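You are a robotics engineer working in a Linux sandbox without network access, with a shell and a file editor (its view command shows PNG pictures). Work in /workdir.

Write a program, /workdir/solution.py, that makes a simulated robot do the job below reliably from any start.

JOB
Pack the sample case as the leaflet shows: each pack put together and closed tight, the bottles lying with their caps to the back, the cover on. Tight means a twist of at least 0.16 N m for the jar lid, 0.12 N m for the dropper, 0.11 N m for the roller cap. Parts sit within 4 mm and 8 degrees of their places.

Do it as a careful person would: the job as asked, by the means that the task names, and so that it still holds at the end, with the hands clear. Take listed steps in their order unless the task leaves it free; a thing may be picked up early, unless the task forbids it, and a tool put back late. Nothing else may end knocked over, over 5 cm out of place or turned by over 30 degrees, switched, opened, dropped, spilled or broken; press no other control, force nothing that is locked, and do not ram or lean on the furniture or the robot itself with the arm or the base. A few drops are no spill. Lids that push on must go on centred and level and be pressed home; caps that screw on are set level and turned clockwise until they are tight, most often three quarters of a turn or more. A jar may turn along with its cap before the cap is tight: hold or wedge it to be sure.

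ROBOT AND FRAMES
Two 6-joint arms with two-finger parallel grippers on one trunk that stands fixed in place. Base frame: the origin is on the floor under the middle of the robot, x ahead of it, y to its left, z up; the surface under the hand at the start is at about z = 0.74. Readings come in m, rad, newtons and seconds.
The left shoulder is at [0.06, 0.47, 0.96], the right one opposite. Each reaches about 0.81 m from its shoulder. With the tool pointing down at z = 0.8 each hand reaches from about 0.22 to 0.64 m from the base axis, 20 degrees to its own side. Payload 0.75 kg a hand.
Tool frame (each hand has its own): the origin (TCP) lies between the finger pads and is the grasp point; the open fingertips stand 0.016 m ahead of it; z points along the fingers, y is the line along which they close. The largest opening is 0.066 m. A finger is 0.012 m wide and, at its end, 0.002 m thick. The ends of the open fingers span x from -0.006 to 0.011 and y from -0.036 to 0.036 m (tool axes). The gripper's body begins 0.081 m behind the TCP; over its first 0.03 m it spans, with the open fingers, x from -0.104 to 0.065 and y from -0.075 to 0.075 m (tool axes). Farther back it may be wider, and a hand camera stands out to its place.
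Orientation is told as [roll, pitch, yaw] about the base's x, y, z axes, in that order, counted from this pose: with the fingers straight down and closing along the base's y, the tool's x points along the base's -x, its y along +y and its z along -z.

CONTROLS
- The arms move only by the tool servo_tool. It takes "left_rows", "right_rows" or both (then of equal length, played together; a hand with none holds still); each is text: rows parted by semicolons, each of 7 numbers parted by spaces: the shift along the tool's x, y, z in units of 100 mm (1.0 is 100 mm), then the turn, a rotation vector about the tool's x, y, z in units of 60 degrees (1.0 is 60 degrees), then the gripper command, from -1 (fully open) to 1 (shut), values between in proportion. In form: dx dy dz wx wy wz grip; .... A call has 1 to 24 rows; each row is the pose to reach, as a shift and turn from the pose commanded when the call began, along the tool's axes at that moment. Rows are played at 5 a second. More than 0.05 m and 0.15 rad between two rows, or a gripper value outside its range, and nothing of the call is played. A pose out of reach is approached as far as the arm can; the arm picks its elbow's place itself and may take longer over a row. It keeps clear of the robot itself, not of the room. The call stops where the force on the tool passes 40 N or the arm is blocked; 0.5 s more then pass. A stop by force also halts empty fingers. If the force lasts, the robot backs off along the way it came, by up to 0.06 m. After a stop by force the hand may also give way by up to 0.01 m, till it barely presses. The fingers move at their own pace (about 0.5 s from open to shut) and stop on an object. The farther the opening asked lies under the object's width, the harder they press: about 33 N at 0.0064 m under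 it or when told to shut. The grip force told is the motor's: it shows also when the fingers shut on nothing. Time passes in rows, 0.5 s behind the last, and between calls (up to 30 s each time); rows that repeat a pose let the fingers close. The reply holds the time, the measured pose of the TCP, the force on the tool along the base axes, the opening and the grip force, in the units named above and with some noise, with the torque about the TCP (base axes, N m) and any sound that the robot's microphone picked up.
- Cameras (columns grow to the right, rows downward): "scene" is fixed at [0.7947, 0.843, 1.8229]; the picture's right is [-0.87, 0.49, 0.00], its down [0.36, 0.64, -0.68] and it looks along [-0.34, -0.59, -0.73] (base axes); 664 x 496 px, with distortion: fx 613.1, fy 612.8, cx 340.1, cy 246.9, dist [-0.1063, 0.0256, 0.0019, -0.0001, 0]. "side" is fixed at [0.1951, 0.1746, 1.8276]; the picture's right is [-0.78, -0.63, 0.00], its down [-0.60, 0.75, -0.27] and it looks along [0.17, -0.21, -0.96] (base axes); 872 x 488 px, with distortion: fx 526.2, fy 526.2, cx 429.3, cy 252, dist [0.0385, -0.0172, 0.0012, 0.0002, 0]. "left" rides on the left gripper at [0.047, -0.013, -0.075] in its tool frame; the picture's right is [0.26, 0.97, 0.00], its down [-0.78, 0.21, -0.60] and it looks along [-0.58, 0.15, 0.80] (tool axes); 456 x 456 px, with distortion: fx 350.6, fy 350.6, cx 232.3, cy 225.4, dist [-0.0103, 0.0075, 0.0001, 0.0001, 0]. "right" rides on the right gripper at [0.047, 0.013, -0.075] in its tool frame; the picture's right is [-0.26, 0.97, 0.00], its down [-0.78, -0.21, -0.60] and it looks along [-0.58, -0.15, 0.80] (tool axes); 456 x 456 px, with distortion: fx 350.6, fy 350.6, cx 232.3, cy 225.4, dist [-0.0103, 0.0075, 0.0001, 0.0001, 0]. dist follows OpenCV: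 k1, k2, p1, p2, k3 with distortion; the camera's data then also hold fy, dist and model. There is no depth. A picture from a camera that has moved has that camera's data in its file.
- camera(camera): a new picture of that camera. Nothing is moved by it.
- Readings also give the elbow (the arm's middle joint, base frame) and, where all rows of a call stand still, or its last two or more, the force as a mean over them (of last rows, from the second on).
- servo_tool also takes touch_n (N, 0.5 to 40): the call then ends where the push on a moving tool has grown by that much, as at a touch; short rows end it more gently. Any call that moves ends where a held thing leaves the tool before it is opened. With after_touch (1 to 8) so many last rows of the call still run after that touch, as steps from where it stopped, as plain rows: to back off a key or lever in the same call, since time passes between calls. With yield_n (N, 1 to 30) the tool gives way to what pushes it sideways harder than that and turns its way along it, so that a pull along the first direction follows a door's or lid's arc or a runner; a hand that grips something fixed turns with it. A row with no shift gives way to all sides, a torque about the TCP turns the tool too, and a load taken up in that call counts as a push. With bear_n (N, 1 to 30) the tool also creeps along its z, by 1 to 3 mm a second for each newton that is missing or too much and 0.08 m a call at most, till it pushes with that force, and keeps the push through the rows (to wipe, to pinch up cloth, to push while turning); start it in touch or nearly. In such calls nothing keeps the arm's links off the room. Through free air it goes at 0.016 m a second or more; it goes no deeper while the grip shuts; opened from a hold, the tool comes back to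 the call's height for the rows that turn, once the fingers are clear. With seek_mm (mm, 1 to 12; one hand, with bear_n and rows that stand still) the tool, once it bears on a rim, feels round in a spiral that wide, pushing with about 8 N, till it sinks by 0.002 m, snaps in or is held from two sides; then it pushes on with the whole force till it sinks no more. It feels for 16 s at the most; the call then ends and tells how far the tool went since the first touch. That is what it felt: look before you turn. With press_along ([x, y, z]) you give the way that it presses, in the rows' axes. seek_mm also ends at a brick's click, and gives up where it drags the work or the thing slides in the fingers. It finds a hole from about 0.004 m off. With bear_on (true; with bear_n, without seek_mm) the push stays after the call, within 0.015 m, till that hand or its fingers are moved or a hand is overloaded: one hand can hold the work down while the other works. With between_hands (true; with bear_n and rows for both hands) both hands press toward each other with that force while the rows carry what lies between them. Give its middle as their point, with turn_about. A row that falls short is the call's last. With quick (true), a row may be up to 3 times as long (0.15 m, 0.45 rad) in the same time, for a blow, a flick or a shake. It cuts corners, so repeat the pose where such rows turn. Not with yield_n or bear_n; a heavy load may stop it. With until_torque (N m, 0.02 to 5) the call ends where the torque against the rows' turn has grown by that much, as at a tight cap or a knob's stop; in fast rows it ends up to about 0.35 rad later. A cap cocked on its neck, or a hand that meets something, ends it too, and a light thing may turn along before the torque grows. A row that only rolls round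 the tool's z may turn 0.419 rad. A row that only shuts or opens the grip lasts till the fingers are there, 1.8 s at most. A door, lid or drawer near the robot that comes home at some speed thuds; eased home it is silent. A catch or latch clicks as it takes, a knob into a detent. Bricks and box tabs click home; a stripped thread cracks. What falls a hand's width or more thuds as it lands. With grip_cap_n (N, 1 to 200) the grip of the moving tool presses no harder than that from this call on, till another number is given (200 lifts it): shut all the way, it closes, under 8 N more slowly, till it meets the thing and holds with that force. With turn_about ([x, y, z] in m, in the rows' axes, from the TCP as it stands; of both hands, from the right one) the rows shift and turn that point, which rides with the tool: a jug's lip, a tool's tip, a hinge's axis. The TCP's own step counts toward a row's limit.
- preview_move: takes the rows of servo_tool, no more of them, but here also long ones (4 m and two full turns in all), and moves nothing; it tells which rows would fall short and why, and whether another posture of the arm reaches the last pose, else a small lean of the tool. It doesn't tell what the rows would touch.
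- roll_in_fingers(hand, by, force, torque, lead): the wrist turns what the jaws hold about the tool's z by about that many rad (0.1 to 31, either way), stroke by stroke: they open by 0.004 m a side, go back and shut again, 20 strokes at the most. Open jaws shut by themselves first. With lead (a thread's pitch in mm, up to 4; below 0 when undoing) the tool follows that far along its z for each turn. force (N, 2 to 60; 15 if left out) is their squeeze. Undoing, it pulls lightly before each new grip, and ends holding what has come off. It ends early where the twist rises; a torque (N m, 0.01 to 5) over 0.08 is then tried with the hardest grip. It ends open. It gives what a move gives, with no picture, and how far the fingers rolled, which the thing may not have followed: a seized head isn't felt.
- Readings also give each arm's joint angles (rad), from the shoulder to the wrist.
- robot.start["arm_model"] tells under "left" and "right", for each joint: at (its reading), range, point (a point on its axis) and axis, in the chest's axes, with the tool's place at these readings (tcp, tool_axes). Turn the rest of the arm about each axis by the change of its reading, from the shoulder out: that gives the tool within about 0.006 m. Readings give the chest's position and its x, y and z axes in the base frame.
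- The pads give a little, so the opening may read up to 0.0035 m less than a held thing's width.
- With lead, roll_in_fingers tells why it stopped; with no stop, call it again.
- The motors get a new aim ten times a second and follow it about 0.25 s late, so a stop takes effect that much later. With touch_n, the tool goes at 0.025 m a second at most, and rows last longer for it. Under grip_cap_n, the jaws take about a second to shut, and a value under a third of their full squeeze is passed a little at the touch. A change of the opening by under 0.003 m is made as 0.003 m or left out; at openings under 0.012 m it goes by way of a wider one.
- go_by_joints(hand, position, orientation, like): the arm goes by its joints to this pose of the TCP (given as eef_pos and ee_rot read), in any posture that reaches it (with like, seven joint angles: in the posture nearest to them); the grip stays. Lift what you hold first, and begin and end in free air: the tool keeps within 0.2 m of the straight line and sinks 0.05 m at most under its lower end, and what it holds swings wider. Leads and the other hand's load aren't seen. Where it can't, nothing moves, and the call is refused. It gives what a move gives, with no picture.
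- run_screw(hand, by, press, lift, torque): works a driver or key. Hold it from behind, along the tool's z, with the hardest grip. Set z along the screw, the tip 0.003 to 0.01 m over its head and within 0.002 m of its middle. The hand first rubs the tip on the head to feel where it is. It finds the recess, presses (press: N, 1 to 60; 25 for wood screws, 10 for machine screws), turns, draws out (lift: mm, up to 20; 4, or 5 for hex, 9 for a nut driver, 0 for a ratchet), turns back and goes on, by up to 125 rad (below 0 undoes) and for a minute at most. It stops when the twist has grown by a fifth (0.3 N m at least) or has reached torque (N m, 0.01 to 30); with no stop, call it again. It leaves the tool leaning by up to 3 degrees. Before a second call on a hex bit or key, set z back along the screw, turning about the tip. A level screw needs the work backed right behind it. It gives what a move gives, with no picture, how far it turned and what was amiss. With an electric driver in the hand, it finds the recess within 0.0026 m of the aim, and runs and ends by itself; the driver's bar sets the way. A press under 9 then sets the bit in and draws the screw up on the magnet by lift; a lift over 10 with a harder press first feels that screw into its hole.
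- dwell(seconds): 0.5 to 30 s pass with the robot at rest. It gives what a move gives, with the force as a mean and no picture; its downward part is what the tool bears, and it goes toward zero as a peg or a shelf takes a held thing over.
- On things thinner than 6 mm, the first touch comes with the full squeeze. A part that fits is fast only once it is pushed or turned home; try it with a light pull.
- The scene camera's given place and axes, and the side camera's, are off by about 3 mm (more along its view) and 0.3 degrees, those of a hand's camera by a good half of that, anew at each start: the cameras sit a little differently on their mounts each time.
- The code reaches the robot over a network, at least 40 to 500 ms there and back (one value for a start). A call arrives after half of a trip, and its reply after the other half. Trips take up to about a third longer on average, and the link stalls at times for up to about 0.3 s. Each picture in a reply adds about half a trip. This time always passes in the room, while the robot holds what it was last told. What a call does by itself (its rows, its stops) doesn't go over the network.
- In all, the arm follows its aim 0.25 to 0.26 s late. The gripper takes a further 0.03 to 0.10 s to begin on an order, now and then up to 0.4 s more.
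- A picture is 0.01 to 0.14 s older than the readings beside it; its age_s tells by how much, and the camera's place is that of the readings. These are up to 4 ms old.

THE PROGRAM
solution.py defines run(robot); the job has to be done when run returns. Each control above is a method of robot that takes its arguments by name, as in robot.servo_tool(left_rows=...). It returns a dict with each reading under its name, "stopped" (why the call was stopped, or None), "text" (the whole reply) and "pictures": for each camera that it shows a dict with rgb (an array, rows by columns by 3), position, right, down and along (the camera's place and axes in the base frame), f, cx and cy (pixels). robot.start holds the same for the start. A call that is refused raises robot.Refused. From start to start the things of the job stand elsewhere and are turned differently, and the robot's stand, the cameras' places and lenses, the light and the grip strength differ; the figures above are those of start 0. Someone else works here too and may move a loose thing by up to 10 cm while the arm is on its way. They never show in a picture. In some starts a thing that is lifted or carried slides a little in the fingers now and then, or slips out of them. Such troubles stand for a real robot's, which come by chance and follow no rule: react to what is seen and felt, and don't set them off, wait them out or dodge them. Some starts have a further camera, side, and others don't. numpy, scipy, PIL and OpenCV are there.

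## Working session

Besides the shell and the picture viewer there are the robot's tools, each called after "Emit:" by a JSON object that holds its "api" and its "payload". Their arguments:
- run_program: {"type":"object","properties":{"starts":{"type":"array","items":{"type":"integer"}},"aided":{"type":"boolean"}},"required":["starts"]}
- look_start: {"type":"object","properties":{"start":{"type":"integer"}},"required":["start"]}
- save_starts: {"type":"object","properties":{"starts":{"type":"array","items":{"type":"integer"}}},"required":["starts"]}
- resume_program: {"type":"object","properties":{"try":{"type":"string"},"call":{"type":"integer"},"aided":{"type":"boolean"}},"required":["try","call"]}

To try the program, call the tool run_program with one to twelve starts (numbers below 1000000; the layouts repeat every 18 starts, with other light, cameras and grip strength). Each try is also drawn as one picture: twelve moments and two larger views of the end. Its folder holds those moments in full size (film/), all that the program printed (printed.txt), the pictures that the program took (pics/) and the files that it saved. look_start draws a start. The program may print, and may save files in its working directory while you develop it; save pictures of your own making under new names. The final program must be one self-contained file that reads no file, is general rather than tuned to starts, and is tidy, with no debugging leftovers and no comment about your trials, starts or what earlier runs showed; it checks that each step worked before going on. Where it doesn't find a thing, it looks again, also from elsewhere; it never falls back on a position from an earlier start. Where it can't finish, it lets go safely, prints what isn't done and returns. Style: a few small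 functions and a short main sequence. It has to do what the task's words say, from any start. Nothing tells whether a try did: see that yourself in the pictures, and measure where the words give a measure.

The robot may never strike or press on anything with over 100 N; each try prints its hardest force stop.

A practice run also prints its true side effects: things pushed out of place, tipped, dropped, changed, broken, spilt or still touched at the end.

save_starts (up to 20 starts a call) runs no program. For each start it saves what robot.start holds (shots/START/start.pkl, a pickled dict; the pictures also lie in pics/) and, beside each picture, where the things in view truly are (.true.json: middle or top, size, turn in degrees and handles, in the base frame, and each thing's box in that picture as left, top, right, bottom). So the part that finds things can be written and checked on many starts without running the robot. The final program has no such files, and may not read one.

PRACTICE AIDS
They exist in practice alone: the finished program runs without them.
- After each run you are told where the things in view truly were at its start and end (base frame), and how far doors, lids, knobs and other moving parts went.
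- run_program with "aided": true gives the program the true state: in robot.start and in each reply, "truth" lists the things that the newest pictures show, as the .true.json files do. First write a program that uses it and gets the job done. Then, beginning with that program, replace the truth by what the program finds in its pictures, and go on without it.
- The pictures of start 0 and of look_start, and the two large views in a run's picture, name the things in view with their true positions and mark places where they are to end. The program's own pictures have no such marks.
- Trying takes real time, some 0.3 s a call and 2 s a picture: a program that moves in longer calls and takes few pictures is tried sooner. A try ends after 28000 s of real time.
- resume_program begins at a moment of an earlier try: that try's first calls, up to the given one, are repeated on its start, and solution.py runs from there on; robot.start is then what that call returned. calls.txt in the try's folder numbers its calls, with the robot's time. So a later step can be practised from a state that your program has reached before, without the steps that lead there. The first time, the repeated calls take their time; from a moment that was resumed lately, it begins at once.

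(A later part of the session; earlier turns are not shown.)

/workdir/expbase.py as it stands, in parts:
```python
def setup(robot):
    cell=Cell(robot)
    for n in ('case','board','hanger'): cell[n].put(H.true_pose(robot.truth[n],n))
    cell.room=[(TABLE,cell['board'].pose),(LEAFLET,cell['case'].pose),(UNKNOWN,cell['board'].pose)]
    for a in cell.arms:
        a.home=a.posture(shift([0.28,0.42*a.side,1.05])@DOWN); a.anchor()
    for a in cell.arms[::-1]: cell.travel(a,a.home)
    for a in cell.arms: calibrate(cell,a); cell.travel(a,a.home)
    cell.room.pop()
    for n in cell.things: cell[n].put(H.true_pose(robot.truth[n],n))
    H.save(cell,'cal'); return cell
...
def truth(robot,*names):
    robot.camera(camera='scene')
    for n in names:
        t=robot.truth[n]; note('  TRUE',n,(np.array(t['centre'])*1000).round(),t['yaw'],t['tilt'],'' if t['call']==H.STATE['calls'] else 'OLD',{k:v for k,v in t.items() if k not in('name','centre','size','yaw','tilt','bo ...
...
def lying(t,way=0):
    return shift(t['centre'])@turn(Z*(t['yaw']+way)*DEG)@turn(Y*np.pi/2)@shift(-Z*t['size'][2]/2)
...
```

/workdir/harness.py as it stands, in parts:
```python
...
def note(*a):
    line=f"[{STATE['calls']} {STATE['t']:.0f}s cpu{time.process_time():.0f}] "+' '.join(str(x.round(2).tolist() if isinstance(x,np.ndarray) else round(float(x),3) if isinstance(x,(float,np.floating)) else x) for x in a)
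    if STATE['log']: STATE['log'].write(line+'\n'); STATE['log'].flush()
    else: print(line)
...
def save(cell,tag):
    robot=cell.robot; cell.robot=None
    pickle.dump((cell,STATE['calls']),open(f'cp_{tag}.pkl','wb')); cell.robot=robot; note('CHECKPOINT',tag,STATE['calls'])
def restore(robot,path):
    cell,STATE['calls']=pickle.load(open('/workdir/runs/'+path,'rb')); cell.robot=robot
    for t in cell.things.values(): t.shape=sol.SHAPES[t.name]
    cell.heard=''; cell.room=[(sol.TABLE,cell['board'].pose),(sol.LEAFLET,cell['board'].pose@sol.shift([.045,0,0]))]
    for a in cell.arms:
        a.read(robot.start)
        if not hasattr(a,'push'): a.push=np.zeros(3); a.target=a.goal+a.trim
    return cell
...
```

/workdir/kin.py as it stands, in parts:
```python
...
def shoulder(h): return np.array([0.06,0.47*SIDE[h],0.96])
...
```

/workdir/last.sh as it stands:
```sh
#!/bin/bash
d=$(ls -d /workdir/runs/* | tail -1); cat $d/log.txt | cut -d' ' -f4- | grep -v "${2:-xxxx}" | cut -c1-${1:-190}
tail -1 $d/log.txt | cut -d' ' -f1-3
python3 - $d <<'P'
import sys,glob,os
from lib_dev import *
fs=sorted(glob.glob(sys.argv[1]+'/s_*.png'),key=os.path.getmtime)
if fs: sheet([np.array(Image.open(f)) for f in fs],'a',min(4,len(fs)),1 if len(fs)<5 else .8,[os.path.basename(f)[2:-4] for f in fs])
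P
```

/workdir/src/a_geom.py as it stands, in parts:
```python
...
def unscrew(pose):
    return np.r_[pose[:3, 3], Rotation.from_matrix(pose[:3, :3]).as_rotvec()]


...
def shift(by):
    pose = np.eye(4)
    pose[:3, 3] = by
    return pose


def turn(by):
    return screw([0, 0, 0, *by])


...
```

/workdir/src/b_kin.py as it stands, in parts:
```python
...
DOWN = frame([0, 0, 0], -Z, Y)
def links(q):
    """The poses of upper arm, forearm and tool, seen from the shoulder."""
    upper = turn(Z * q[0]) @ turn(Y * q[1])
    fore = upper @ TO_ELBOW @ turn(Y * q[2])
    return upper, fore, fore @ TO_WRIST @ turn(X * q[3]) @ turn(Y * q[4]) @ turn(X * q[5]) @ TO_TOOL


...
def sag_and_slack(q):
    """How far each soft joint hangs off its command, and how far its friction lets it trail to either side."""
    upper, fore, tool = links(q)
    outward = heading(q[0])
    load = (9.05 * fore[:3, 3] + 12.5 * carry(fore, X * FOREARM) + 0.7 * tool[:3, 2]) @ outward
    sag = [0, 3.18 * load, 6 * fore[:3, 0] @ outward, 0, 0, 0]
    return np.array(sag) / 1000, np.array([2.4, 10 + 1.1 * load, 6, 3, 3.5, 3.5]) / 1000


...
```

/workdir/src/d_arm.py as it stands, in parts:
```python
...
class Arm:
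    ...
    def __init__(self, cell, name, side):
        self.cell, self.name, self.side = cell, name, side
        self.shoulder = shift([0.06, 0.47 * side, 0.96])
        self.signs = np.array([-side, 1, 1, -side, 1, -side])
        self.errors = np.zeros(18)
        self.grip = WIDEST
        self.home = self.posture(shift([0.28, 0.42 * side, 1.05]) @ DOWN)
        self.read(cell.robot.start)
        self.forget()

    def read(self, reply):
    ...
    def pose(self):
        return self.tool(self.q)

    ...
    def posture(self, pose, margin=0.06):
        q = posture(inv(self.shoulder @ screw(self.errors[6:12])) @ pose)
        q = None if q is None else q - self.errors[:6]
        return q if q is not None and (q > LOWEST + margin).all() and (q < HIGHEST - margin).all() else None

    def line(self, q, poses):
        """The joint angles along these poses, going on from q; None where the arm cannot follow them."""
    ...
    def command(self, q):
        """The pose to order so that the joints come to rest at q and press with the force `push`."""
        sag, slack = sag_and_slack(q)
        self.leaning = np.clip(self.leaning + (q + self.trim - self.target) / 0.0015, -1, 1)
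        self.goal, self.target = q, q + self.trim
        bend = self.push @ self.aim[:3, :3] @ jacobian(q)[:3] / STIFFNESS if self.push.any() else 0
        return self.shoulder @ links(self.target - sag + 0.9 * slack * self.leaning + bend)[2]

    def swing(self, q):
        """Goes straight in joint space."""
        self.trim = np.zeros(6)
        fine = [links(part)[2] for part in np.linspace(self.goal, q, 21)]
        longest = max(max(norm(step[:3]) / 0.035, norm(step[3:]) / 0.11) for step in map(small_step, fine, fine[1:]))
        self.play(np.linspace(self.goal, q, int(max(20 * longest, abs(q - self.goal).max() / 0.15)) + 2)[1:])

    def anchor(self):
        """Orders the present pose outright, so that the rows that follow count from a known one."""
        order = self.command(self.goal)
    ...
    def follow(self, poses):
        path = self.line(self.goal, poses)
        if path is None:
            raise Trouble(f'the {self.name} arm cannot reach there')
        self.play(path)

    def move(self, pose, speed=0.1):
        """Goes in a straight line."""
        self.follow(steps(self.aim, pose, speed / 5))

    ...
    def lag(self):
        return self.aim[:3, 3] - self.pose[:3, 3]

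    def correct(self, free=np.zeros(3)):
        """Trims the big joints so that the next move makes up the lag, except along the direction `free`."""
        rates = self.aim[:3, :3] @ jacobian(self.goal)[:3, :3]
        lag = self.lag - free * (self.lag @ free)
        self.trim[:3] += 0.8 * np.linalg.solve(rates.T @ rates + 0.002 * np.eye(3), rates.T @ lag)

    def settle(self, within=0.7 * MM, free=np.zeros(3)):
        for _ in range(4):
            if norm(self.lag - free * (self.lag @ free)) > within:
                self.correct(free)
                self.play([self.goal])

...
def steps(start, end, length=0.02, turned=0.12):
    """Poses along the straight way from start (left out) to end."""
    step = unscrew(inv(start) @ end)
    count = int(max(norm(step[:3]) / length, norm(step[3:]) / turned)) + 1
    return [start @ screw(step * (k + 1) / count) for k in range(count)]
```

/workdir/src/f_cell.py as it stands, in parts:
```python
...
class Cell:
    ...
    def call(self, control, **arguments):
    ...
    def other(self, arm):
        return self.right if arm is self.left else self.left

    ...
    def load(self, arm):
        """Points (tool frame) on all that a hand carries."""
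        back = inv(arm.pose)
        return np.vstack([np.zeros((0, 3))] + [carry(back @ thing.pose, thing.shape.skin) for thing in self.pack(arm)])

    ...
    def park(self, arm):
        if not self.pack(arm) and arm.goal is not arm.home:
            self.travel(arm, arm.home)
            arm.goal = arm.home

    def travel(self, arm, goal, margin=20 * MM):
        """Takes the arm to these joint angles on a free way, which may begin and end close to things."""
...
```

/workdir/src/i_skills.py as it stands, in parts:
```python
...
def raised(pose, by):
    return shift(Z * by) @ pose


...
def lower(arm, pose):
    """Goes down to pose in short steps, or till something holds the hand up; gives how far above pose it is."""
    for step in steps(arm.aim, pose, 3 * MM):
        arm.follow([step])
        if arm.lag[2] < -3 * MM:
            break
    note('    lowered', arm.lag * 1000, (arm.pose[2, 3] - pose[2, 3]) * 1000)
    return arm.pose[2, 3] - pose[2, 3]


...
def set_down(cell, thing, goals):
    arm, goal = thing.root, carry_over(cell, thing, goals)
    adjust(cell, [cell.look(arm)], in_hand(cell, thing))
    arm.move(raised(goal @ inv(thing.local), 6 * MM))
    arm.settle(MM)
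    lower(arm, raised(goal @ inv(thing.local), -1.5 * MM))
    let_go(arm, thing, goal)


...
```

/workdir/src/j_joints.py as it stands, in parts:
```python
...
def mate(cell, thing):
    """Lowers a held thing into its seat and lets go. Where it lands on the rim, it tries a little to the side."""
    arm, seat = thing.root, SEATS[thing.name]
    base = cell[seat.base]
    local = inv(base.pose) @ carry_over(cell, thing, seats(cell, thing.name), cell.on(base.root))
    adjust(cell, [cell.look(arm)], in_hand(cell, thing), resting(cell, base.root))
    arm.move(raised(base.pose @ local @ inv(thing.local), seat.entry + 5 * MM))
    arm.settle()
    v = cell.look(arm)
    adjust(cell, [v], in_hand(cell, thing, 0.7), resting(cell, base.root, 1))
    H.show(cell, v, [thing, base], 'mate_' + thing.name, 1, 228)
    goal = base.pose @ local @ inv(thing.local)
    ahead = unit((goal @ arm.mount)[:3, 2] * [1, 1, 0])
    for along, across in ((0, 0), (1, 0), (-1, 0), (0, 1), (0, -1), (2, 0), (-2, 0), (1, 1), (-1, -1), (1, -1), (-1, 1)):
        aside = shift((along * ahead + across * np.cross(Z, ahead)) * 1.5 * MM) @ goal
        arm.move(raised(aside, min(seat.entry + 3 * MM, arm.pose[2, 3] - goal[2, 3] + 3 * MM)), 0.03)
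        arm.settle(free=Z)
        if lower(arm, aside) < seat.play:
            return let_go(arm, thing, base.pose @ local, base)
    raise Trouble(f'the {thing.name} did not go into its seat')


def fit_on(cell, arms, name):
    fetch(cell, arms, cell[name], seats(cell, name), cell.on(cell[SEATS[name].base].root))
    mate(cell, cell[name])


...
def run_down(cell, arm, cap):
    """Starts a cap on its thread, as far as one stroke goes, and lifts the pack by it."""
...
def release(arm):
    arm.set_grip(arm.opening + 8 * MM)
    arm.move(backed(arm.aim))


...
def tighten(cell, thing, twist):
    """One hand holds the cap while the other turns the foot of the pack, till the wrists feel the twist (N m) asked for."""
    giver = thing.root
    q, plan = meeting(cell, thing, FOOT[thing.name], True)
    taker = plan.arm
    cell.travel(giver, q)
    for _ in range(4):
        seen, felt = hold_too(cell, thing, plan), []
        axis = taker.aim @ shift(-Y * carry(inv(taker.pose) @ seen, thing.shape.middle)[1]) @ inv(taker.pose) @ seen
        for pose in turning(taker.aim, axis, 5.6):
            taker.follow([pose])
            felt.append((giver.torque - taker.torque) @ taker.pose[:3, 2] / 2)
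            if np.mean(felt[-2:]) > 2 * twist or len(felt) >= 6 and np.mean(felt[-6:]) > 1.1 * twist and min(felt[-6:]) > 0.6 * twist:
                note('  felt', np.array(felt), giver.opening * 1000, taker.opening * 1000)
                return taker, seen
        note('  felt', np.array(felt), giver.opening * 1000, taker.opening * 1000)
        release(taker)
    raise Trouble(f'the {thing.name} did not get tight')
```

View /workdir/view/a.png

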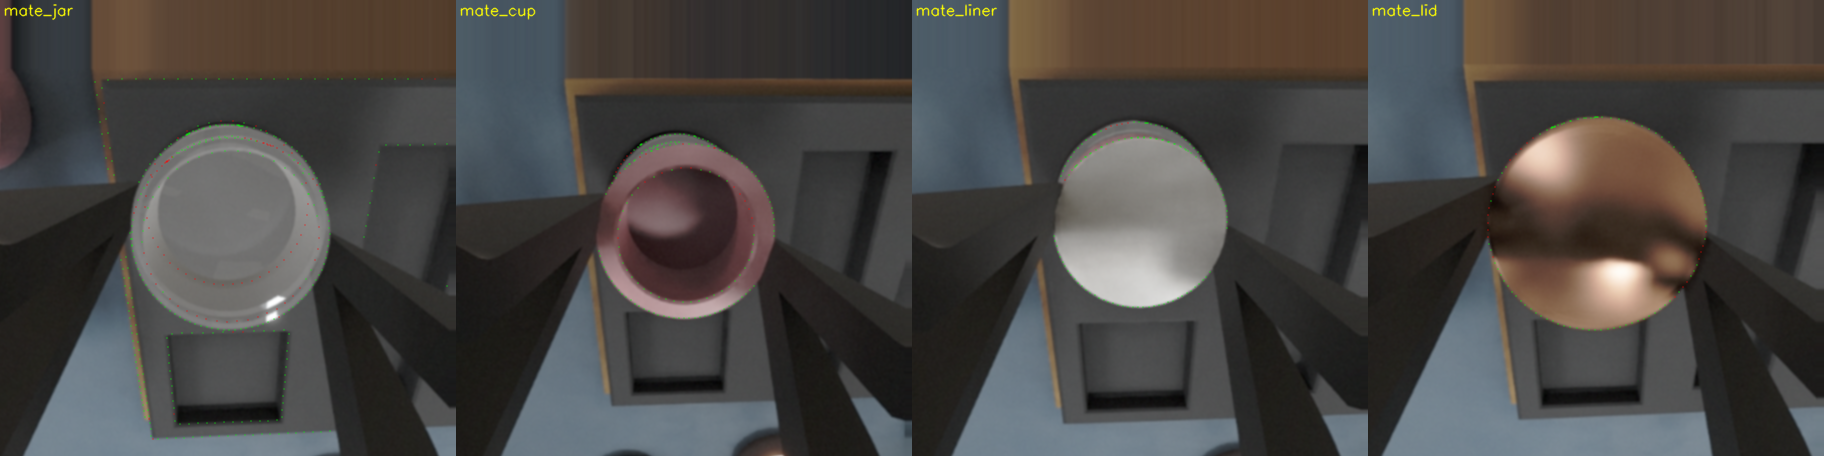

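```bash
cd /workdir && ls runs/028_start9/film runs/028_start9/pics | head -40; tail -30 runs/028_start9/calls.txt | cut -c1-200; cat runs/010_start9/log.txt | cut -d' ' -f4- | cut -c1-170 | head -30
```

```text
runs/028_start9/film:
00_86s.png
01_93s.png
02_105s.png
03_118s.png
04_126s.png
05_141s.png
06_164s.png
07_184s.png
08_197s.png
09_220s.png
10_245s.png
11_262s.png

runs/028_start9/pics:
084_scene.json
084_scene.png
087_left.json
087_left.png
096_left.json
096_left.png
103_left.json
103_left.png
111_left.json
111_left.png
124_scene.json
124_scene.png
128_left.json
128_left.png
136_left.json
136_left.png
141_left.json
141_left.png
148_left.json
148_left.png
168_scene.json
168_scene.png
172_left.json
172_left.png
180_left.json
208 236.2 s servo_tool
209 237.1 s servo_tool
210 238.1 s servo_tool
211 238.9 s servo_tool
212 239.8 s servo_tool
213 240.7 s servo_tool
214 241.6 s servo_tool
215 242.6 s servo_tool
216 243.4 s servo_tool
217 244.5 s servo_tool
218 245.4 s servo_tool
219 246.2 s servo_tool
220 247.1 s servo_tool
221 248.0 s servo_tool
222 248.8 s servo_tool
223 249.7 s servo_tool
224 250.6 s servo_tool
225 251.5 s servo_tool
226 252.4 s servo_tool
227 253.2 s servo_tool
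228 254.0 s servo_tool
229 254.9 s servo_tool
230 255.8 s servo_tool
231 256.6 s servo_tool
232 257.4 s servo_tool
233 258.3 s servo_tool
234 259.3 s servo_tool
235 260.2 s servo_tool
236 261.0 s servo_tool
237 261.9 s servo_tool
at lid err [-2.3, -0.7, -2.1, 0.6, -7.1, 1.3] open 65.9 F [-5.6, 7.3, 2.1] T [-0.18, -0.08, 0.0]
shut err [-3.0, -0.4, -1.9, 0.3, -8.9, 1.3] open 53.1 F [-3.6, 6.7, 3.2] T [-0.24, -0.11, 0.07]
lifted err [-0.3, -0.9, 0.4, 2.5, 3.1, -0.5] open 53.1 F [0.1, 0.8, -5.9] T [-0.26, -0.08, 0.03]
  TRUE lid [295.0, 38.0, 805.0] 128.0 0  
  TRUE lid [481.0, 105.0, 810.0] -166.0 0  
z14 err [-1.6, -0.1, -3.4, 2.9, -2.9, 1.5] open 53.1 F [1.1, -1.5, 3.1] T [0.17, 0.2, 0.09]
z10 err [-1.6, 0.0, -3.4, 1.9, -2.2, -0.1] open 53.1 F [0.5, -2.2, 3.3] T [0.21, 0.26, 0.1]
z6 err [-2.1, -0.0, -4.2, 3.8, -5.1, -1.2] open 53.1 F [1.3, -1.5, 2.3] T [0.16, 0.18, 0.07]
z2 err [-1.4, 0.5, -4.1, 0.9, -1.7, 0.5] open 53.1 F [-2.3, 2.3, 4.1] T [0.18, 0.16, 0.09]
z-2 err [-2.9, -0.4, -7.3, 5.7, -3.8, -0.6] open 53.1 F [-0.5, -0.9, 9.7] T [0.32, 0.25, 0.14]
  TRUE lid [483.0, 104.0, 798.0] -166.0 0  
  TRUE jar [483.0, 104.0, 778.0] 28.0 0  
CHECKPOINT lidon 190
az15 err [-3.1, -0.2, -6.6, -0.4, -4.3, -0.4] open 53.1 F [4.0, -3.7, 1.3] T [0.29, 0.08, 0.05]
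az-15 err [-3.1, 0.1, -6.5, -0.2, -9.2, -0.9] open 53.1 F [-8.5, 6.4, 6.4] T [-0.06, -0.16, 0.07]
az-45 err [-3.0, 0.8, -6.3, -10.1, -9.1, -3.0] open 53.1 F [-11.2, 7.2, 4.5] T [-0.01, -0.14, 0.11]
  TRUE lid [482.0, 103.0, 797.0] 104.0 1  
  TRUE jar [482.0, 103.0, 778.0] 22.0 0  
az15 err [-1.5, 1.0, -1.8, 2.1, -0.8, -1.6] open 53.1 F [6.8, -7.5, 1.1] T [0.35, 0.12, 0.05]
az-15 err [-1.5, 0.1, -1.6, -4.8, -3.5, -5.3] open 53.1 F [-8.8, 6.3, 3.5] T [-0.13, -0.2, 0.03]
az-45 err [-1.2, 0.2, -1.5, -6.1, -3.2, -7.6] open 53.1 F [-11.0, 6.5, 4.6] T [0.02, -0.17, 0.08]
  TRUE lid [482.0, 103.0, 796.0] 15.0 0  
  TRUE jar [482.0, 103.0, 778.0] -7.0 0  
az15 err [-2.7, -0.4, -3.3, -1.0, -5.8, -7.2] open 53.1 F [9.7, -9.0, -1.0] T [0.3, 0.25, 0.08]
az-15 err [-2.1, -0.2, -3.6, -1.2, -6.0, -2.8] open 53.1 F [-10.3, 7.2, 1.8] T [-0.1, -0.16, 0.05]
az-45 err [-1.8, 1.4, -3.8, -6.5, -4.8, 0.2] open 53.1 F [-10.3, 6.7, 1.4] T [-0.02, -0.22, 0.08]
  TRUE lid [483.0, 104.0, 796.0] -76.0 0  
  TRUE jar [483.0, 104.0, 778.0] -71.0 0  
az15 err [-1.8, 0.0, -2.9, -4.1, -0.3, -5.8] open 53.1 F [5.6, -6.1, 2.1] T [0.3, 0.25, 0.05]
az-15 err [-1.4, -0.1, -2.7, -3.7, -3.5, -1.0] open 53.1 F [-9.7, 6.5, 2.9] T [-0.16, -0.22, 0.03]
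```

```bash
cd /workdir && cp exp.py exp_jar.py && cat > exp.py <<'E'
def go(robot):
    cell=H.restore(robot,'007_start9/cp_cal.pkl'); a=cell.left
    for b in cell.arms: b.home=b.goal
    q0=np.array([-0.74,0.6,-0.31,0.09,1.1,0.5]); a.swing(q0); out=[]
    def rawcmd(q,n=1):
        order=a.shoulder@links(q)[2]; row=[*unscrew(inv(a.order)@order)*np.repeat([10,3/np.pi],3),-1]; a.order=order
        cell.call('servo_tool',left_rows=';'.join([' '.join(f'{x:.6f}' for x in row)]*n)); out.append(np.r_[q-q0,a.q-q0,a.force])
    base=q0-sag_and_slack(q0)[0]; amp=np.array([1,2,1.3,1,1,1])*.001
    for k in list(range(0,25))+list(range(25,-25,-1))+list(range(-25,1)): rawcmd(base+amp*k)
    np.save('stairs.npy',out); note(sag_and_slack(q0))
E
cat > plot.py <<'E'
import numpy as np,cv2
def plot(series,name='a',cols=3,w=520,h=380,titles=None):
    """series: list of panels, each a list of (x,y)"""
    ims=[]
    for n,p in enumerate(series):
        im=np.full((h,w,3),255,np.uint8); X=np.concatenate([s[0] for s in p]); Y=np.concatenate([s[1] for s in p])
        x0,x1,y0,y1=X.min(),X.max()+1e-9,Y.min(),Y.max()+1e-9
        f=lambda x,y:np.c_[45+(np.asarray(x)-x0)/(x1-x0)*(w-60),h-25-(np.asarray(y)-y0)/(y1-y0)*(h-45)].astype(np.int32)
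        for lo,hi,ax in((x0,x1,0),(y0,y1,1)):
            st=10**np.floor(np.log10((hi-lo)/2)); st*=2 if (hi-lo)/st>12 else 1
            for t in np.arange(np.ceil(lo/st),hi/st)*st:
                P=f([t,t],[y0,y1]) if ax==0 else f([x0,x1],[t,t]); cv2.line(im,tuple(map(int,P[0])),tuple(map(int,P[1])),(225,225,225))
                cv2.putText(im,f'{t:g}',(int(P[0,0])-10,h-8) if ax==0 else (2,int(P[0,1])+4),0,.38,(0,0,0))
        for s,c in zip(p,[(200,0,0),(0,0,220),(0,150,0),(0,140,220),(150,0,150),(0,0,0)]*3):
            P=f(s[0],s[1])
            if len(s)<3: cv2.polylines(im,[P],False,c,1,cv2.LINE_AA)
            for q in P: cv2.circle(im,tuple(map(int,q)),2,c,-1)
        if titles: cv2.putText(im,str(titles[n]),(50,14),0,.5,(0,0,0))
        ims.append(im)
    while len(ims)%cols: ims.append(np.full((h,w,3),255,np.uint8))
    cv2.imwrite(f'/workdir/view/{name}.png',np.vstack([np.hstack(ims[i:i+cols]) for i in range(0,len(ims),cols)]))
E
```

```text
(no output)
```

Emit:
{"api": "resume_program", "payload": {"try": "007_start9", "call": 67, "aided": true}}

```text
start 9: the program ran to its end; ended at 179 s after 102 calls; force stops 0; side effects: none; picture: runs/029_start9/film.png
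truly, at the start (base frame, m): cream jar middle [0.297, 0.413, 0.766], turned -32.0 degrees; inner cup middle [0.513, 0.192, 0.764], turned 48.0 degrees; jar liner middle [0.289, 0.138, 0.754], turned -60.0 degrees; dropper bottle middle [0.392, -0.149, 0.788], turned 37.0 degrees; roller bottle middle [0.264, -0.253, 0.781], turned 116.0 degrees; perfume bottle middle [0.311, -0.074, 0.791], turned 41.0 degrees; powder compact middle [0.287, -0.409, 0.759], turned -12.0 degrees; case cover middle [0.455, 0.382, 0.787], turned 88.0 degrees; jar lid middle [0.297, 0.037, 0.758], turned 128.0 degrees; dropper middle [0.487, -0.18, 0.809], turned -90.0 degrees; roller insert middle [0.516, -0.368, 0.757], turned 38.0 degrees; roller cap middle [0.344, -0.417, 0.76], turned 4.0 degrees; perfume cap middle [0.453, -0.401, 0.763], turned 29.0 degrees; dropper hanger middle [0.487, -0.18, 0.782], turned -90.0 degrees; kitting board middle [0.402, 0.02, 0.745], turned -90.0 degrees; sample case middle [0.447, 0.02, 0.763], turned -90.0 degrees
truly, at the end (base frame, m): cream jar middle [0.297, 0.413, 0.766], turned -32.0 degrees; inner cup middle [0.513, 0.192, 0.764], turned 48.0 degrees; jar liner middle [0.289, 0.138, 0.754], turned -60.0 degrees; dropper bottle middle [0.392, -0.149, 0.788], turned 37.0 degrees; roller bottle middle [0.264, -0.253, 0.781], turned 116.0 degrees; perfume bottle middle [0.311, -0.074, 0.791], turned 41.0 degrees; powder compact middle [0.287, -0.409, 0.759], turned -12.0 degrees; case cover middle [0.455, 0.382, 0.787], turned 88.0 degrees; jar lid middle [0.297, 0.037, 0.758], turned 128.0 degrees; dropper middle [0.487, -0.18, 0.809], turned -90.0 degrees; roller insert middle [0.516, -0.368, 0.757], turned 38.0 degrees; roller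 cap middle [0.344, -0.417, 0.76], turned 4.0 degrees; perfume cap middle [0.453, -0.401, 0.763], turned 29.0 degrees; sample case middle [0.447, 0.02, 0.763], turned -90.0 degrees; kitting board middle [0.402, 0.02, 0.745], turned -90.0 degrees; sample case leaflet middle [0.724, 0.029, 0.873], turned -82.0 degrees
```

```bash
cd /workdir && ./last.sh 330; python3 -c "
from plot import *
import glob
d=np.load(sorted(glob.glob('runs/*/stairs.npy'))[-1])*1000
plot([[(d[:,j],d[:,6+j])] for j in range(6)],titles=[f'joint {j+1}: measured vs command (mrad)' for j in range(6)])"
```

```text
(array([0.        , 0.02680605, 0.00574946, 0.        , 0.        , 0.        ]), array([0.0024    , 0.01927253, 0.006     , 0.003     , 0.0035    , 0.0035    ]))
[169 179s cpu1]
```

View /workdir/view/a.png

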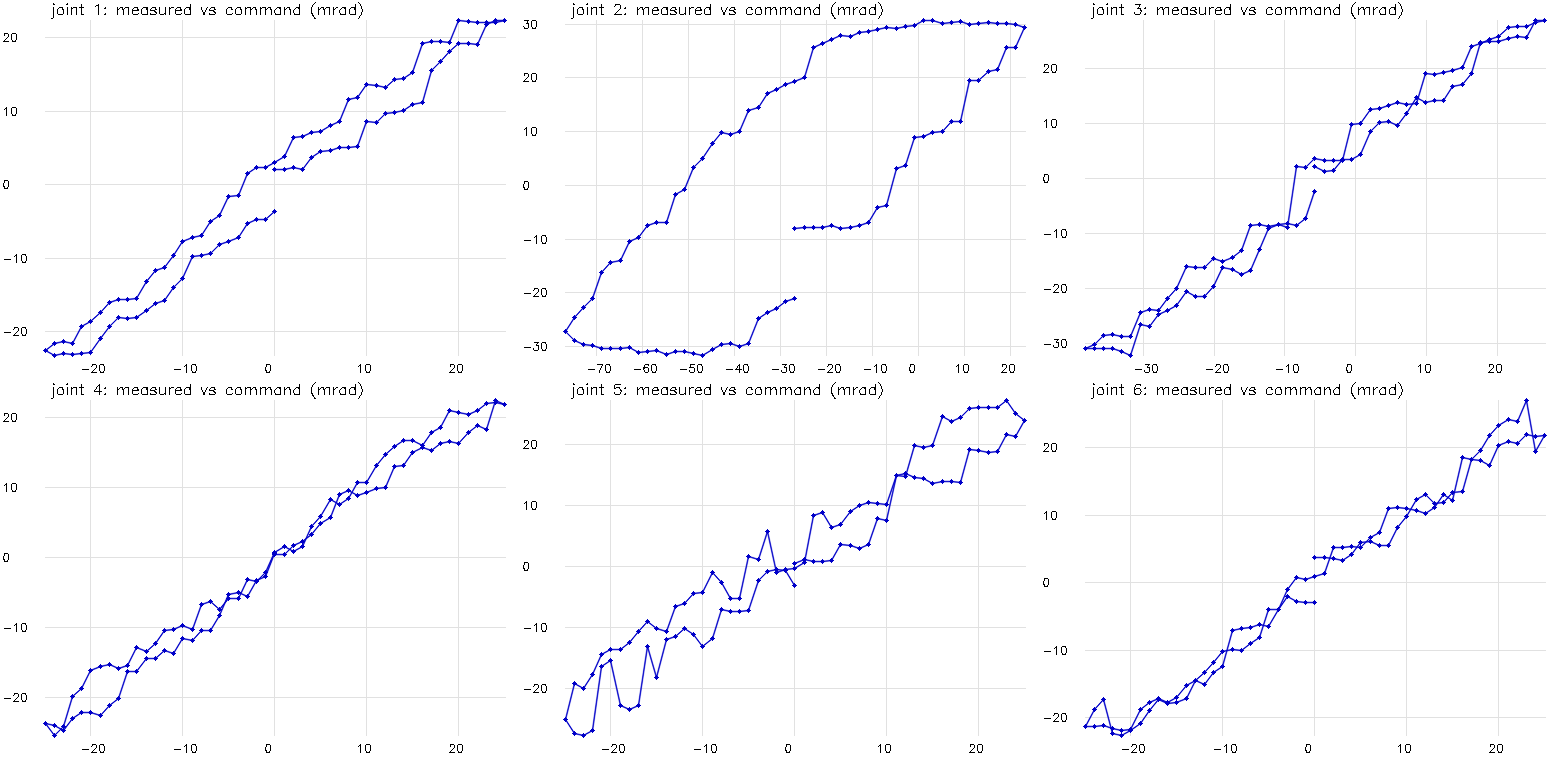

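```bash
cd /workdir && python3 -c "
from plot import *
import glob
d=np.load(sorted(glob.glob('runs/*/stairs.npy'))[-1])*1000; t=np.arange(len(d))
plot([[(t,d[:,j]),(t,d[:,6+j])] for j in (0,1,2,4)]+[[(t,d[:,6+j]-d[:,j]) for j in (0,2,4)],[(t,d[:,12+j]/1000) for j in range(3)]],cols=2,w=850,h=330,titles=['j1','j2','j3','j5','err j1 blue j3 red j5 green','force xyz'])"
```

```text
(no output)
```

View /workdir/view/a.png

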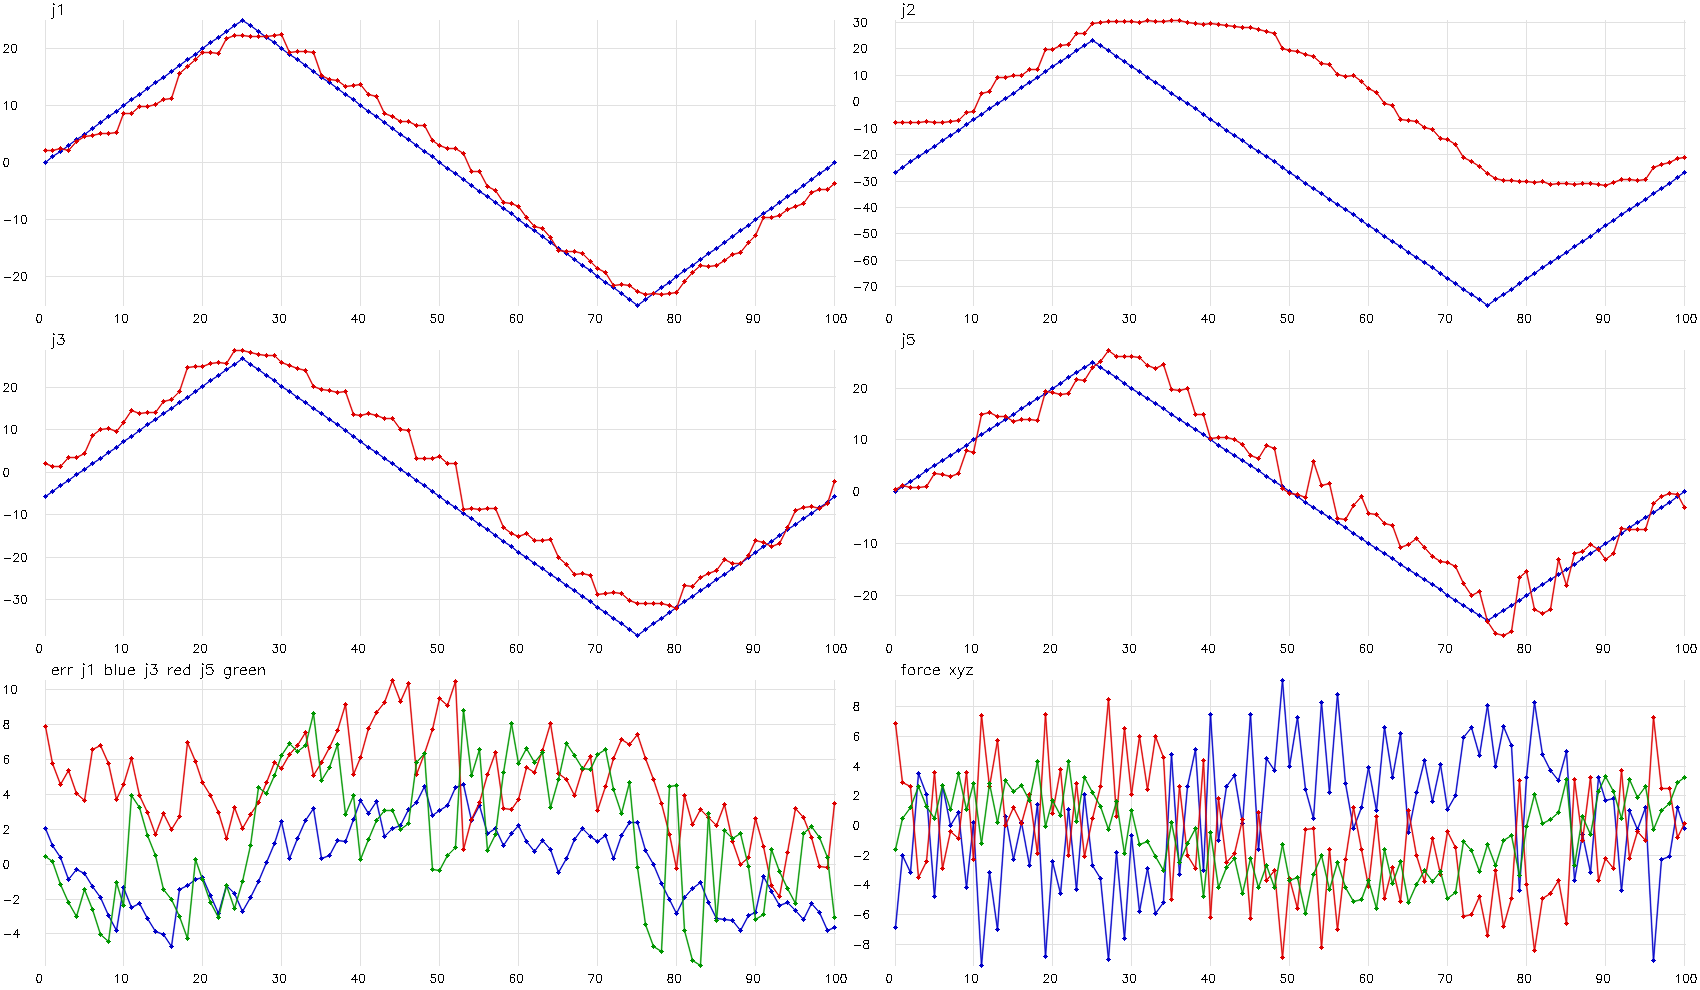

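```bash
cd /workdir && cat > exp.py <<'E'
def go(robot):
    cell=H.restore(robot,'007_start9/cp_cal.pkl'); a=cell.left
    for b in cell.arms: b.home=b.goal
    q0=np.array([-0.74,0.6,-0.31,0.09,1.1,0.5]); a.swing(q0); out=[]
    def rawcmd(q,n=1):
        order=a.shoulder@links(q)[2]; row=[*unscrew(inv(a.order)@order)*np.repeat([10,3/np.pi],3),-1]; a.order=order
        cell.call('servo_tool',left_rows=';'.join([' '.join(f'{x:.6f}' for x in row)]*n)); out.append(np.r_[q-q0,a.q-q0,a.force])
    base=q0-sag_and_slack(q0)[0]; amp=np.array([1,2,1.3,1,1,1])*.001
    for k in range(20): rawcmd(base)
    for k in range(30): rawcmd(base+amp*k+[0,0,0,0,0,.05*(k%2)])
    for k in range(30,55): rawcmd(base+amp*k,4)
    for k in range(55,80): rawcmd(base+amp*55+amp*(k-55)*.25)
    np.save('stairs.npy',out); note(sag_and_slack(q0))
E
cat > p1.py <<'E'
from plot import *
import glob
d=np.load(sorted(glob.glob('runs/*/stairs.npy'))[-1])*1000; t=np.arange(len(d))
plot([[(t,d[:,j]),(t,d[:,6+j])] for j in (0,1,2,4)]+[[(t,d[:,6+j]-d[:,j]) for j in (0,2,4)],[(t,d[:,12+j]/1000) for j in range(3)]],cols=2,w=850,h=300,titles=['j1','j2','j3','j5','err j1 blue j3 red j5 green','force xyz'])
E
```

```text
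(no output)
```

Emit:
{"api": "resume_program", "payload": {"try": "007_start9", "call": 67}}

```text
start 9: the program ran to its end; ended at 193 s after 101 calls; force stops 0; side effects: none; picture: runs/030_start9/film.png
truly, at the start (base frame, m): cream jar middle [0.297, 0.413, 0.766], turned -32.0 degrees; inner cup middle [0.513, 0.192, 0.764], turned 48.0 degrees; jar liner middle [0.289, 0.138, 0.754], turned -60.0 degrees; dropper bottle middle [0.392, -0.149, 0.788], turned 37.0 degrees; roller bottle middle [0.264, -0.253, 0.781], turned 116.0 degrees; perfume bottle middle [0.311, -0.074, 0.791], turned 41.0 degrees; powder compact middle [0.287, -0.409, 0.759], turned -12.0 degrees; case cover middle [0.455, 0.382, 0.787], turned 88.0 degrees; jar lid middle [0.297, 0.037, 0.758], turned 128.0 degrees; dropper middle [0.487, -0.18, 0.809], turned -90.0 degrees; roller insert middle [0.516, -0.368, 0.757], turned 38.0 degrees; roller cap middle [0.344, -0.417, 0.76], turned 4.0 degrees; perfume cap middle [0.453, -0.401, 0.763], turned 29.0 degrees; dropper hanger middle [0.487, -0.18, 0.782], turned -90.0 degrees; kitting board middle [0.402, 0.02, 0.745], turned -90.0 degrees; sample case middle [0.447, 0.02, 0.763], turned -90.0 degrees
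truly, at the end (base frame, m): cream jar middle [0.297, 0.413, 0.766], turned -32.0 degrees; inner cup middle [0.513, 0.192, 0.764], turned 48.0 degrees; jar liner middle [0.289, 0.138, 0.754], turned -60.0 degrees; dropper bottle middle [0.392, -0.149, 0.788], turned 37.0 degrees; roller bottle middle [0.264, -0.253, 0.781], turned 116.0 degrees; perfume bottle middle [0.311, -0.074, 0.791], turned 41.0 degrees; powder compact middle [0.287, -0.409, 0.759], turned -12.0 degrees; case cover middle [0.455, 0.382, 0.787], turned 88.0 degrees; jar lid middle [0.297, 0.037, 0.758], turned 128.0 degrees; dropper middle [0.487, -0.18, 0.809], turned -90.0 degrees; roller insert middle [0.516, -0.368, 0.757], turned 38.0 degrees; roller cap middle [0.344, -0.417, 0.76], turned 4.0 degrees; perfume cap middle [0.453, -0.401, 0.763], turned 29.0 degrees; sample case middle [0.447, 0.02, 0.763], turned -90.0 degrees; kitting board middle [0.402, 0.02, 0.745], turned -90.0 degrees; sample case leaflet middle [0.724, 0.029, 0.873], turned -82.0 degrees
```

```bash
cd /workdir && python3 p1.py
```

```text
(no output)
```

View /workdir/view/a.png

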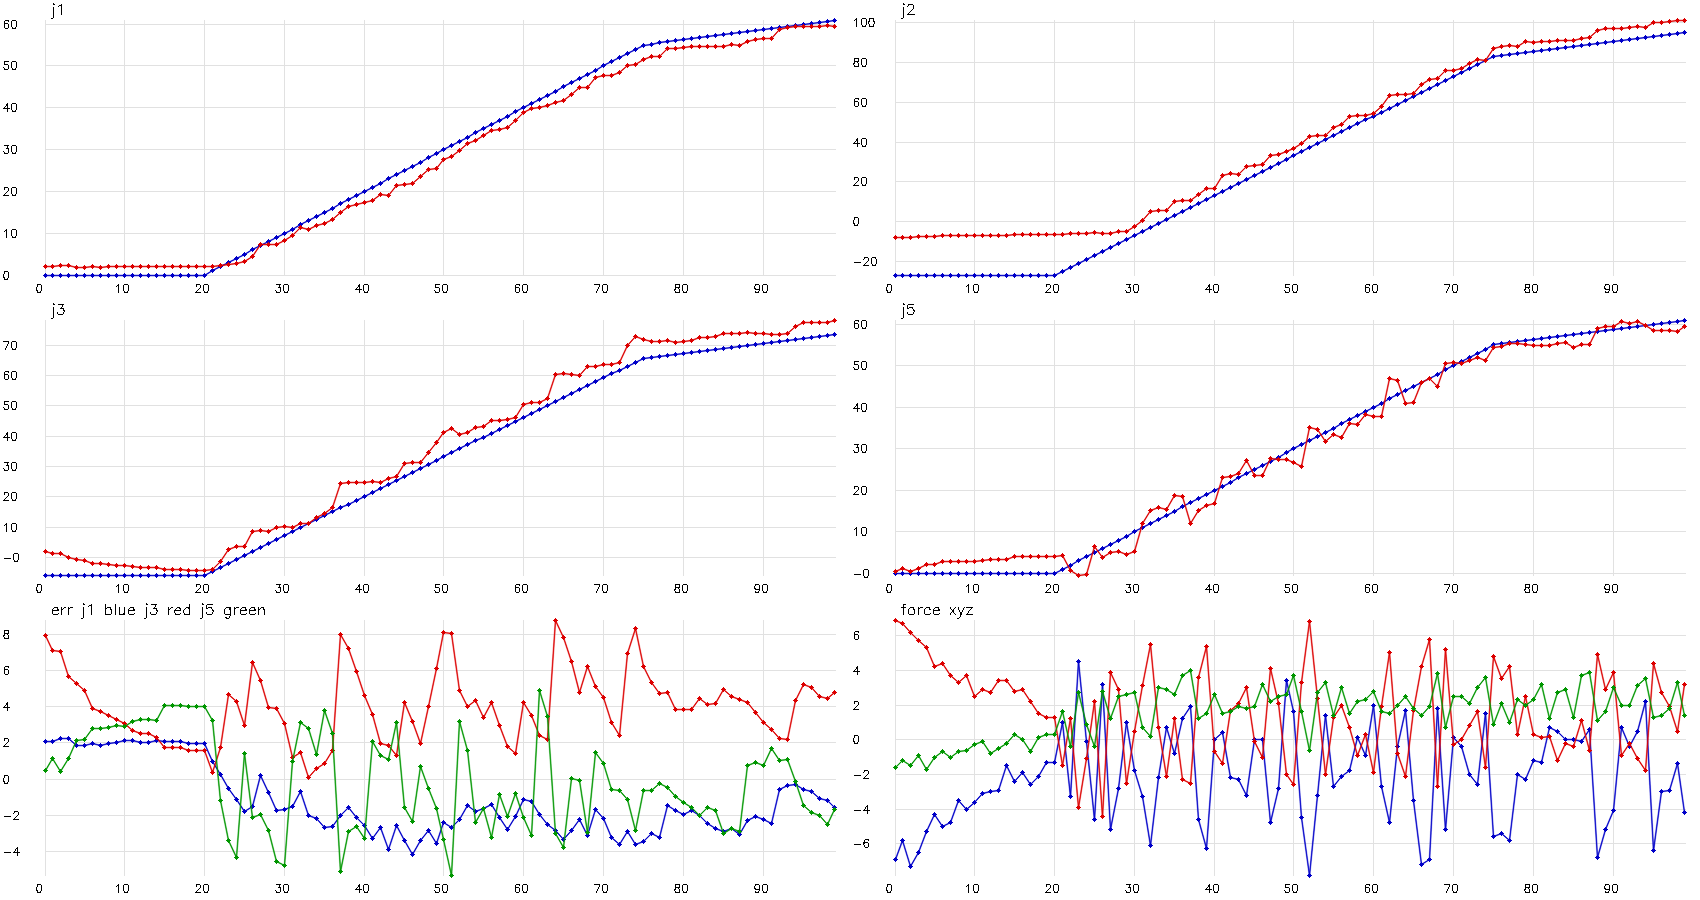

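```bash
cd /workdir
python3 - <<'E'
p='src/d_arm.py'; s=open(p).read()
s=s.replace("        self.errors = np.zeros(18)\n","        self.errors, self.trails = np.zeros(18), np.zeros((2, 6))\n")
s=s.replace("""        return self.shoulder @ links(self.target - sag + 0.9 * slack * self.leaning + bend)[2]""",
"""        trail = self.trails.mean(0) + (slack + (self.trails[1] - self.trails[0]) / 2) * self.leaning
        return self.shoulder @ links(self.target - sag + trail + bend)[2]""")
s=s.replace('''"""Goes straight in joint space."""''','''"""Goes straight in joint space, and learns how far the joints trail when they turn one way or the other."""''')
s=s.replace("""/ 0.15)) + 2)[1:])
""","""/ 0.15)) + 2)[1:])
        self.trails += 0.3 * np.clip(q - self.q, -0.01, 0.01) * [self.leaning == -1, self.leaning == 1]
        note('      swung', self.name, (q - self.q) * 1000 * self.leaning, self.trails.ravel() * 1000)
""")
s=s.replace("self.trim[:3] += 0.8 *","self.trim[:3] += 0.6 *").replace("within=0.7 * MM","within=MM").replace("for _ in range(4):\n            if norm(self.lag","for _ in range(3):\n            if norm(self.lag")
open(p,'w').write(s)
p='src/b_kin.py'; s=open(p).read()
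s=s.replace("np.array([2.4, 10 + 1.1 * load, 6, 3, 3.5, 3.5])","np.array([2.2, 10 + 1.1 * load, 4.5, 2.5, 3, 3])")
open(p,'w').write(s)
p='src/i_skills.py'; s=open(p).read()
s=s.replace("""    for step in steps(arm.aim, pose, 3 * MM):
        arm.follow([step])
        if arm.lag[2] < -3 * MM:""","""    for step in steps(arm.aim, pose, 4 * MM):
        arm.move(step, 0.011)
        if arm.lag[2] < -4 * MM:""")
s=s.replace("arm.settle(MM)","arm.settle()")
open(p,'w').write(s)
p='src/j_joints.py'; s=open(p).read()
s=s.replace("if lower(arm, aside) < seat.play:","if lower(arm, raised(aside, -MM)) < seat.play + MM:")
open(p,'w').write(s)
p='harness.py'; s=open(p).read()
s=s.replace("        if not hasattr(a,'push')","        if not hasattr(a,'trails'): a.trails=np.zeros((2,6))\n        if not hasattr(a,'push')")
open(p,'w').write(s)
E
cat > exp.py <<'E'
def go(robot):
    cell=setup(robot); L,R=cell.left,cell.right
    cell['perfume bottle'].put(cell['perfume bottle'].pose@turn(Z*np.pi/2))
    cell['insert'].put(lying(dict(centre=[.516,-.368,.7575],yaw=38,size=[0,0,.02]),180)); cell['roller cap'].put(lying(dict(centre=[.344,-.417,.76],yaw=4,size=[0,0,.027]),180))
    H.save(cell,'cal')
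    for n in('jar','cup','liner','lid'):
        fit_on(cell,[L],n); truth(robot,n); note(cell[n].middle*1000)
    H.save(cell,'lidon')
    run_down(cell,L,cell['lid']); truth(robot,'jar','lid')
    H.save(cell,'lifted')
    taker,seen=tighten(cell,cell['jar'],.16); truth(robot,'jar','lid')
    release(taker); cell['lid'].local=shift(Z*.0225); H.save(cell,'tight')
E
python3 - <<'E'
p='/workdir/expbase.py'; s=open(p).read()
s=s.replace("a.home=a.posture(shift([0.28,0.42*a.side,1.05])@DOWN); a.anchor()","a.anchor()").replace("cell.travel(a,a.home)","cell.park(a)")
open(p,'w').write(s)
E
```

```text
(no output)
```

Emit:
{"api": "run_program", "payload": {"starts": [9], "aided": true}}

```text
start 9: the program ran to its end; ended at 18 s after 11 calls; force stops 0; side effects: none; picture: runs/031_start9/film.png
truly, at the start (base frame, m): cream jar middle [0.297, 0.413, 0.766], turned -32.0 degrees; inner cup middle [0.513, 0.192, 0.764], turned 48.0 degrees; jar liner middle [0.289, 0.138, 0.754], turned -60.0 degrees; dropper bottle middle [0.392, -0.149, 0.788], turned 37.0 degrees; roller bottle middle [0.264, -0.253, 0.781], turned 116.0 degrees; perfume bottle middle [0.311, -0.074, 0.791], turned 41.0 degrees; powder compact middle [0.287, -0.409, 0.759], turned -12.0 degrees; case cover middle [0.455, 0.382, 0.787], turned 88.0 degrees; jar lid middle [0.297, 0.037, 0.758], turned 128.0 degrees; dropper middle [0.487, -0.18, 0.809], turned -90.0 degrees; roller insert middle [0.516, -0.368, 0.757], turned 38.0 degrees; roller cap middle [0.344, -0.417, 0.76], turned 4.0 degrees; perfume cap middle [0.453, -0.401, 0.763], turned 29.0 degrees; dropper hanger middle [0.487, -0.18, 0.782], turned -90.0 degrees; kitting board middle [0.402, 0.02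, 0.745], turned -90.0 degrees; sample case middle [0.447, 0.02, 0.763], turned -90.0 degrees
truly, at the end (base frame, m): cream jar middle [0.297, 0.413, 0.766], turned -32.0 degrees; inner cup middle [0.513, 0.192, 0.764], turned 48.0 degrees; jar liner middle [0.289, 0.138, 0.754], turned -60.0 degrees; dropper bottle middle [0.392, -0.149, 0.788], turned 37.0 degrees; roller bottle middle [0.264, -0.253, 0.781], turned 116.0 degrees; perfume bottle middle [0.311, -0.074, 0.791], turned 41.0 degrees; powder compact middle [0.287, -0.409, 0.759], turned -12.0 degrees; case cover middle [0.455, 0.382, 0.787], turned 88.0 degrees; jar lid middle [0.297, 0.037, 0.758], turned 128.0 degrees; roller insert middle [0.516, -0.368, 0.757], turned 38.0 degrees; roller cap middle [0.344, -0.417, 0.76], turned 4.0 degrees; perfume cap middle [0.453, -0.401, 0.763], turned 29.0 degrees; sample case leaflet middle [0.724, 0.029, 0.873], turned -82.0 degrees; sample case middle [0.447, 0.02, 0.763], turned -90.0 degrees; kitting board middle [0.402, 0.02, 0.745], turned -90.0 degrees; dropper hanger middle [0.487, -0.18, 0.782], turned -90.0 degrees
```

```bash
cd /workdir; ./last.sh 330 'swung\|adjust'; grep swung runs/031_start9/log.txt | grep left | cut -d' ' -f11-17 | tail -12;  grep swung runs/031_start9/log.txt | tail -2
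```

```text
  REFUSED servo_tool row 1 steps farther than a row can; nothing moved {'left_rows': '0.08350 0.11899 -0.55955 -0.05571 0.07064 0.00716 -1.00000;0'} [([0.604, 0.805, 0.0, 0.702, 0.077, 1.36, -2.489], [0.5544, 0.1104, 0.9531]), ([0.223, -0.443, 0.0, 2.035, 0.0, 1.553, 0.225], [0.2787, -0.4204, 1.0505])]
CRASH Trouble servo_tool was refused: row 1 steps farther than a row can; nothing moved | call:22 < play:115 < swing:94 < travel:107 < calibrate:83 < setup:8 < go:2 < run:5
[10 18s cpu2]
left [-5.58, 9.28, 7.23, -1.68, -0.56, -7.6]
left [-1.64, 3.63, -0.9, 0.12, 10.82, 8.39]
left [1.96, 1.8, 2.88, 1.23, 1.25, 1.79]
[5 11s cpu2]       swung left [-1.64, 3.63, -0.9, 0.12, 10.82, 8.39] [0.49, -2.78, 0.27, -0.04, -2.83, 0.0, -1.67, 1.09, 2.17, 0.0, 0.0, 0.24]
[8 16s cpu2]       swung left [1.96, 1.8, 2.88, 1.23, 1.25, 1.79] [0.49, -2.78, -0.6, -0.41, -2.83, 0.0, -1.09, 1.63, 2.17, 0.0, 0.38, 0.77]
```

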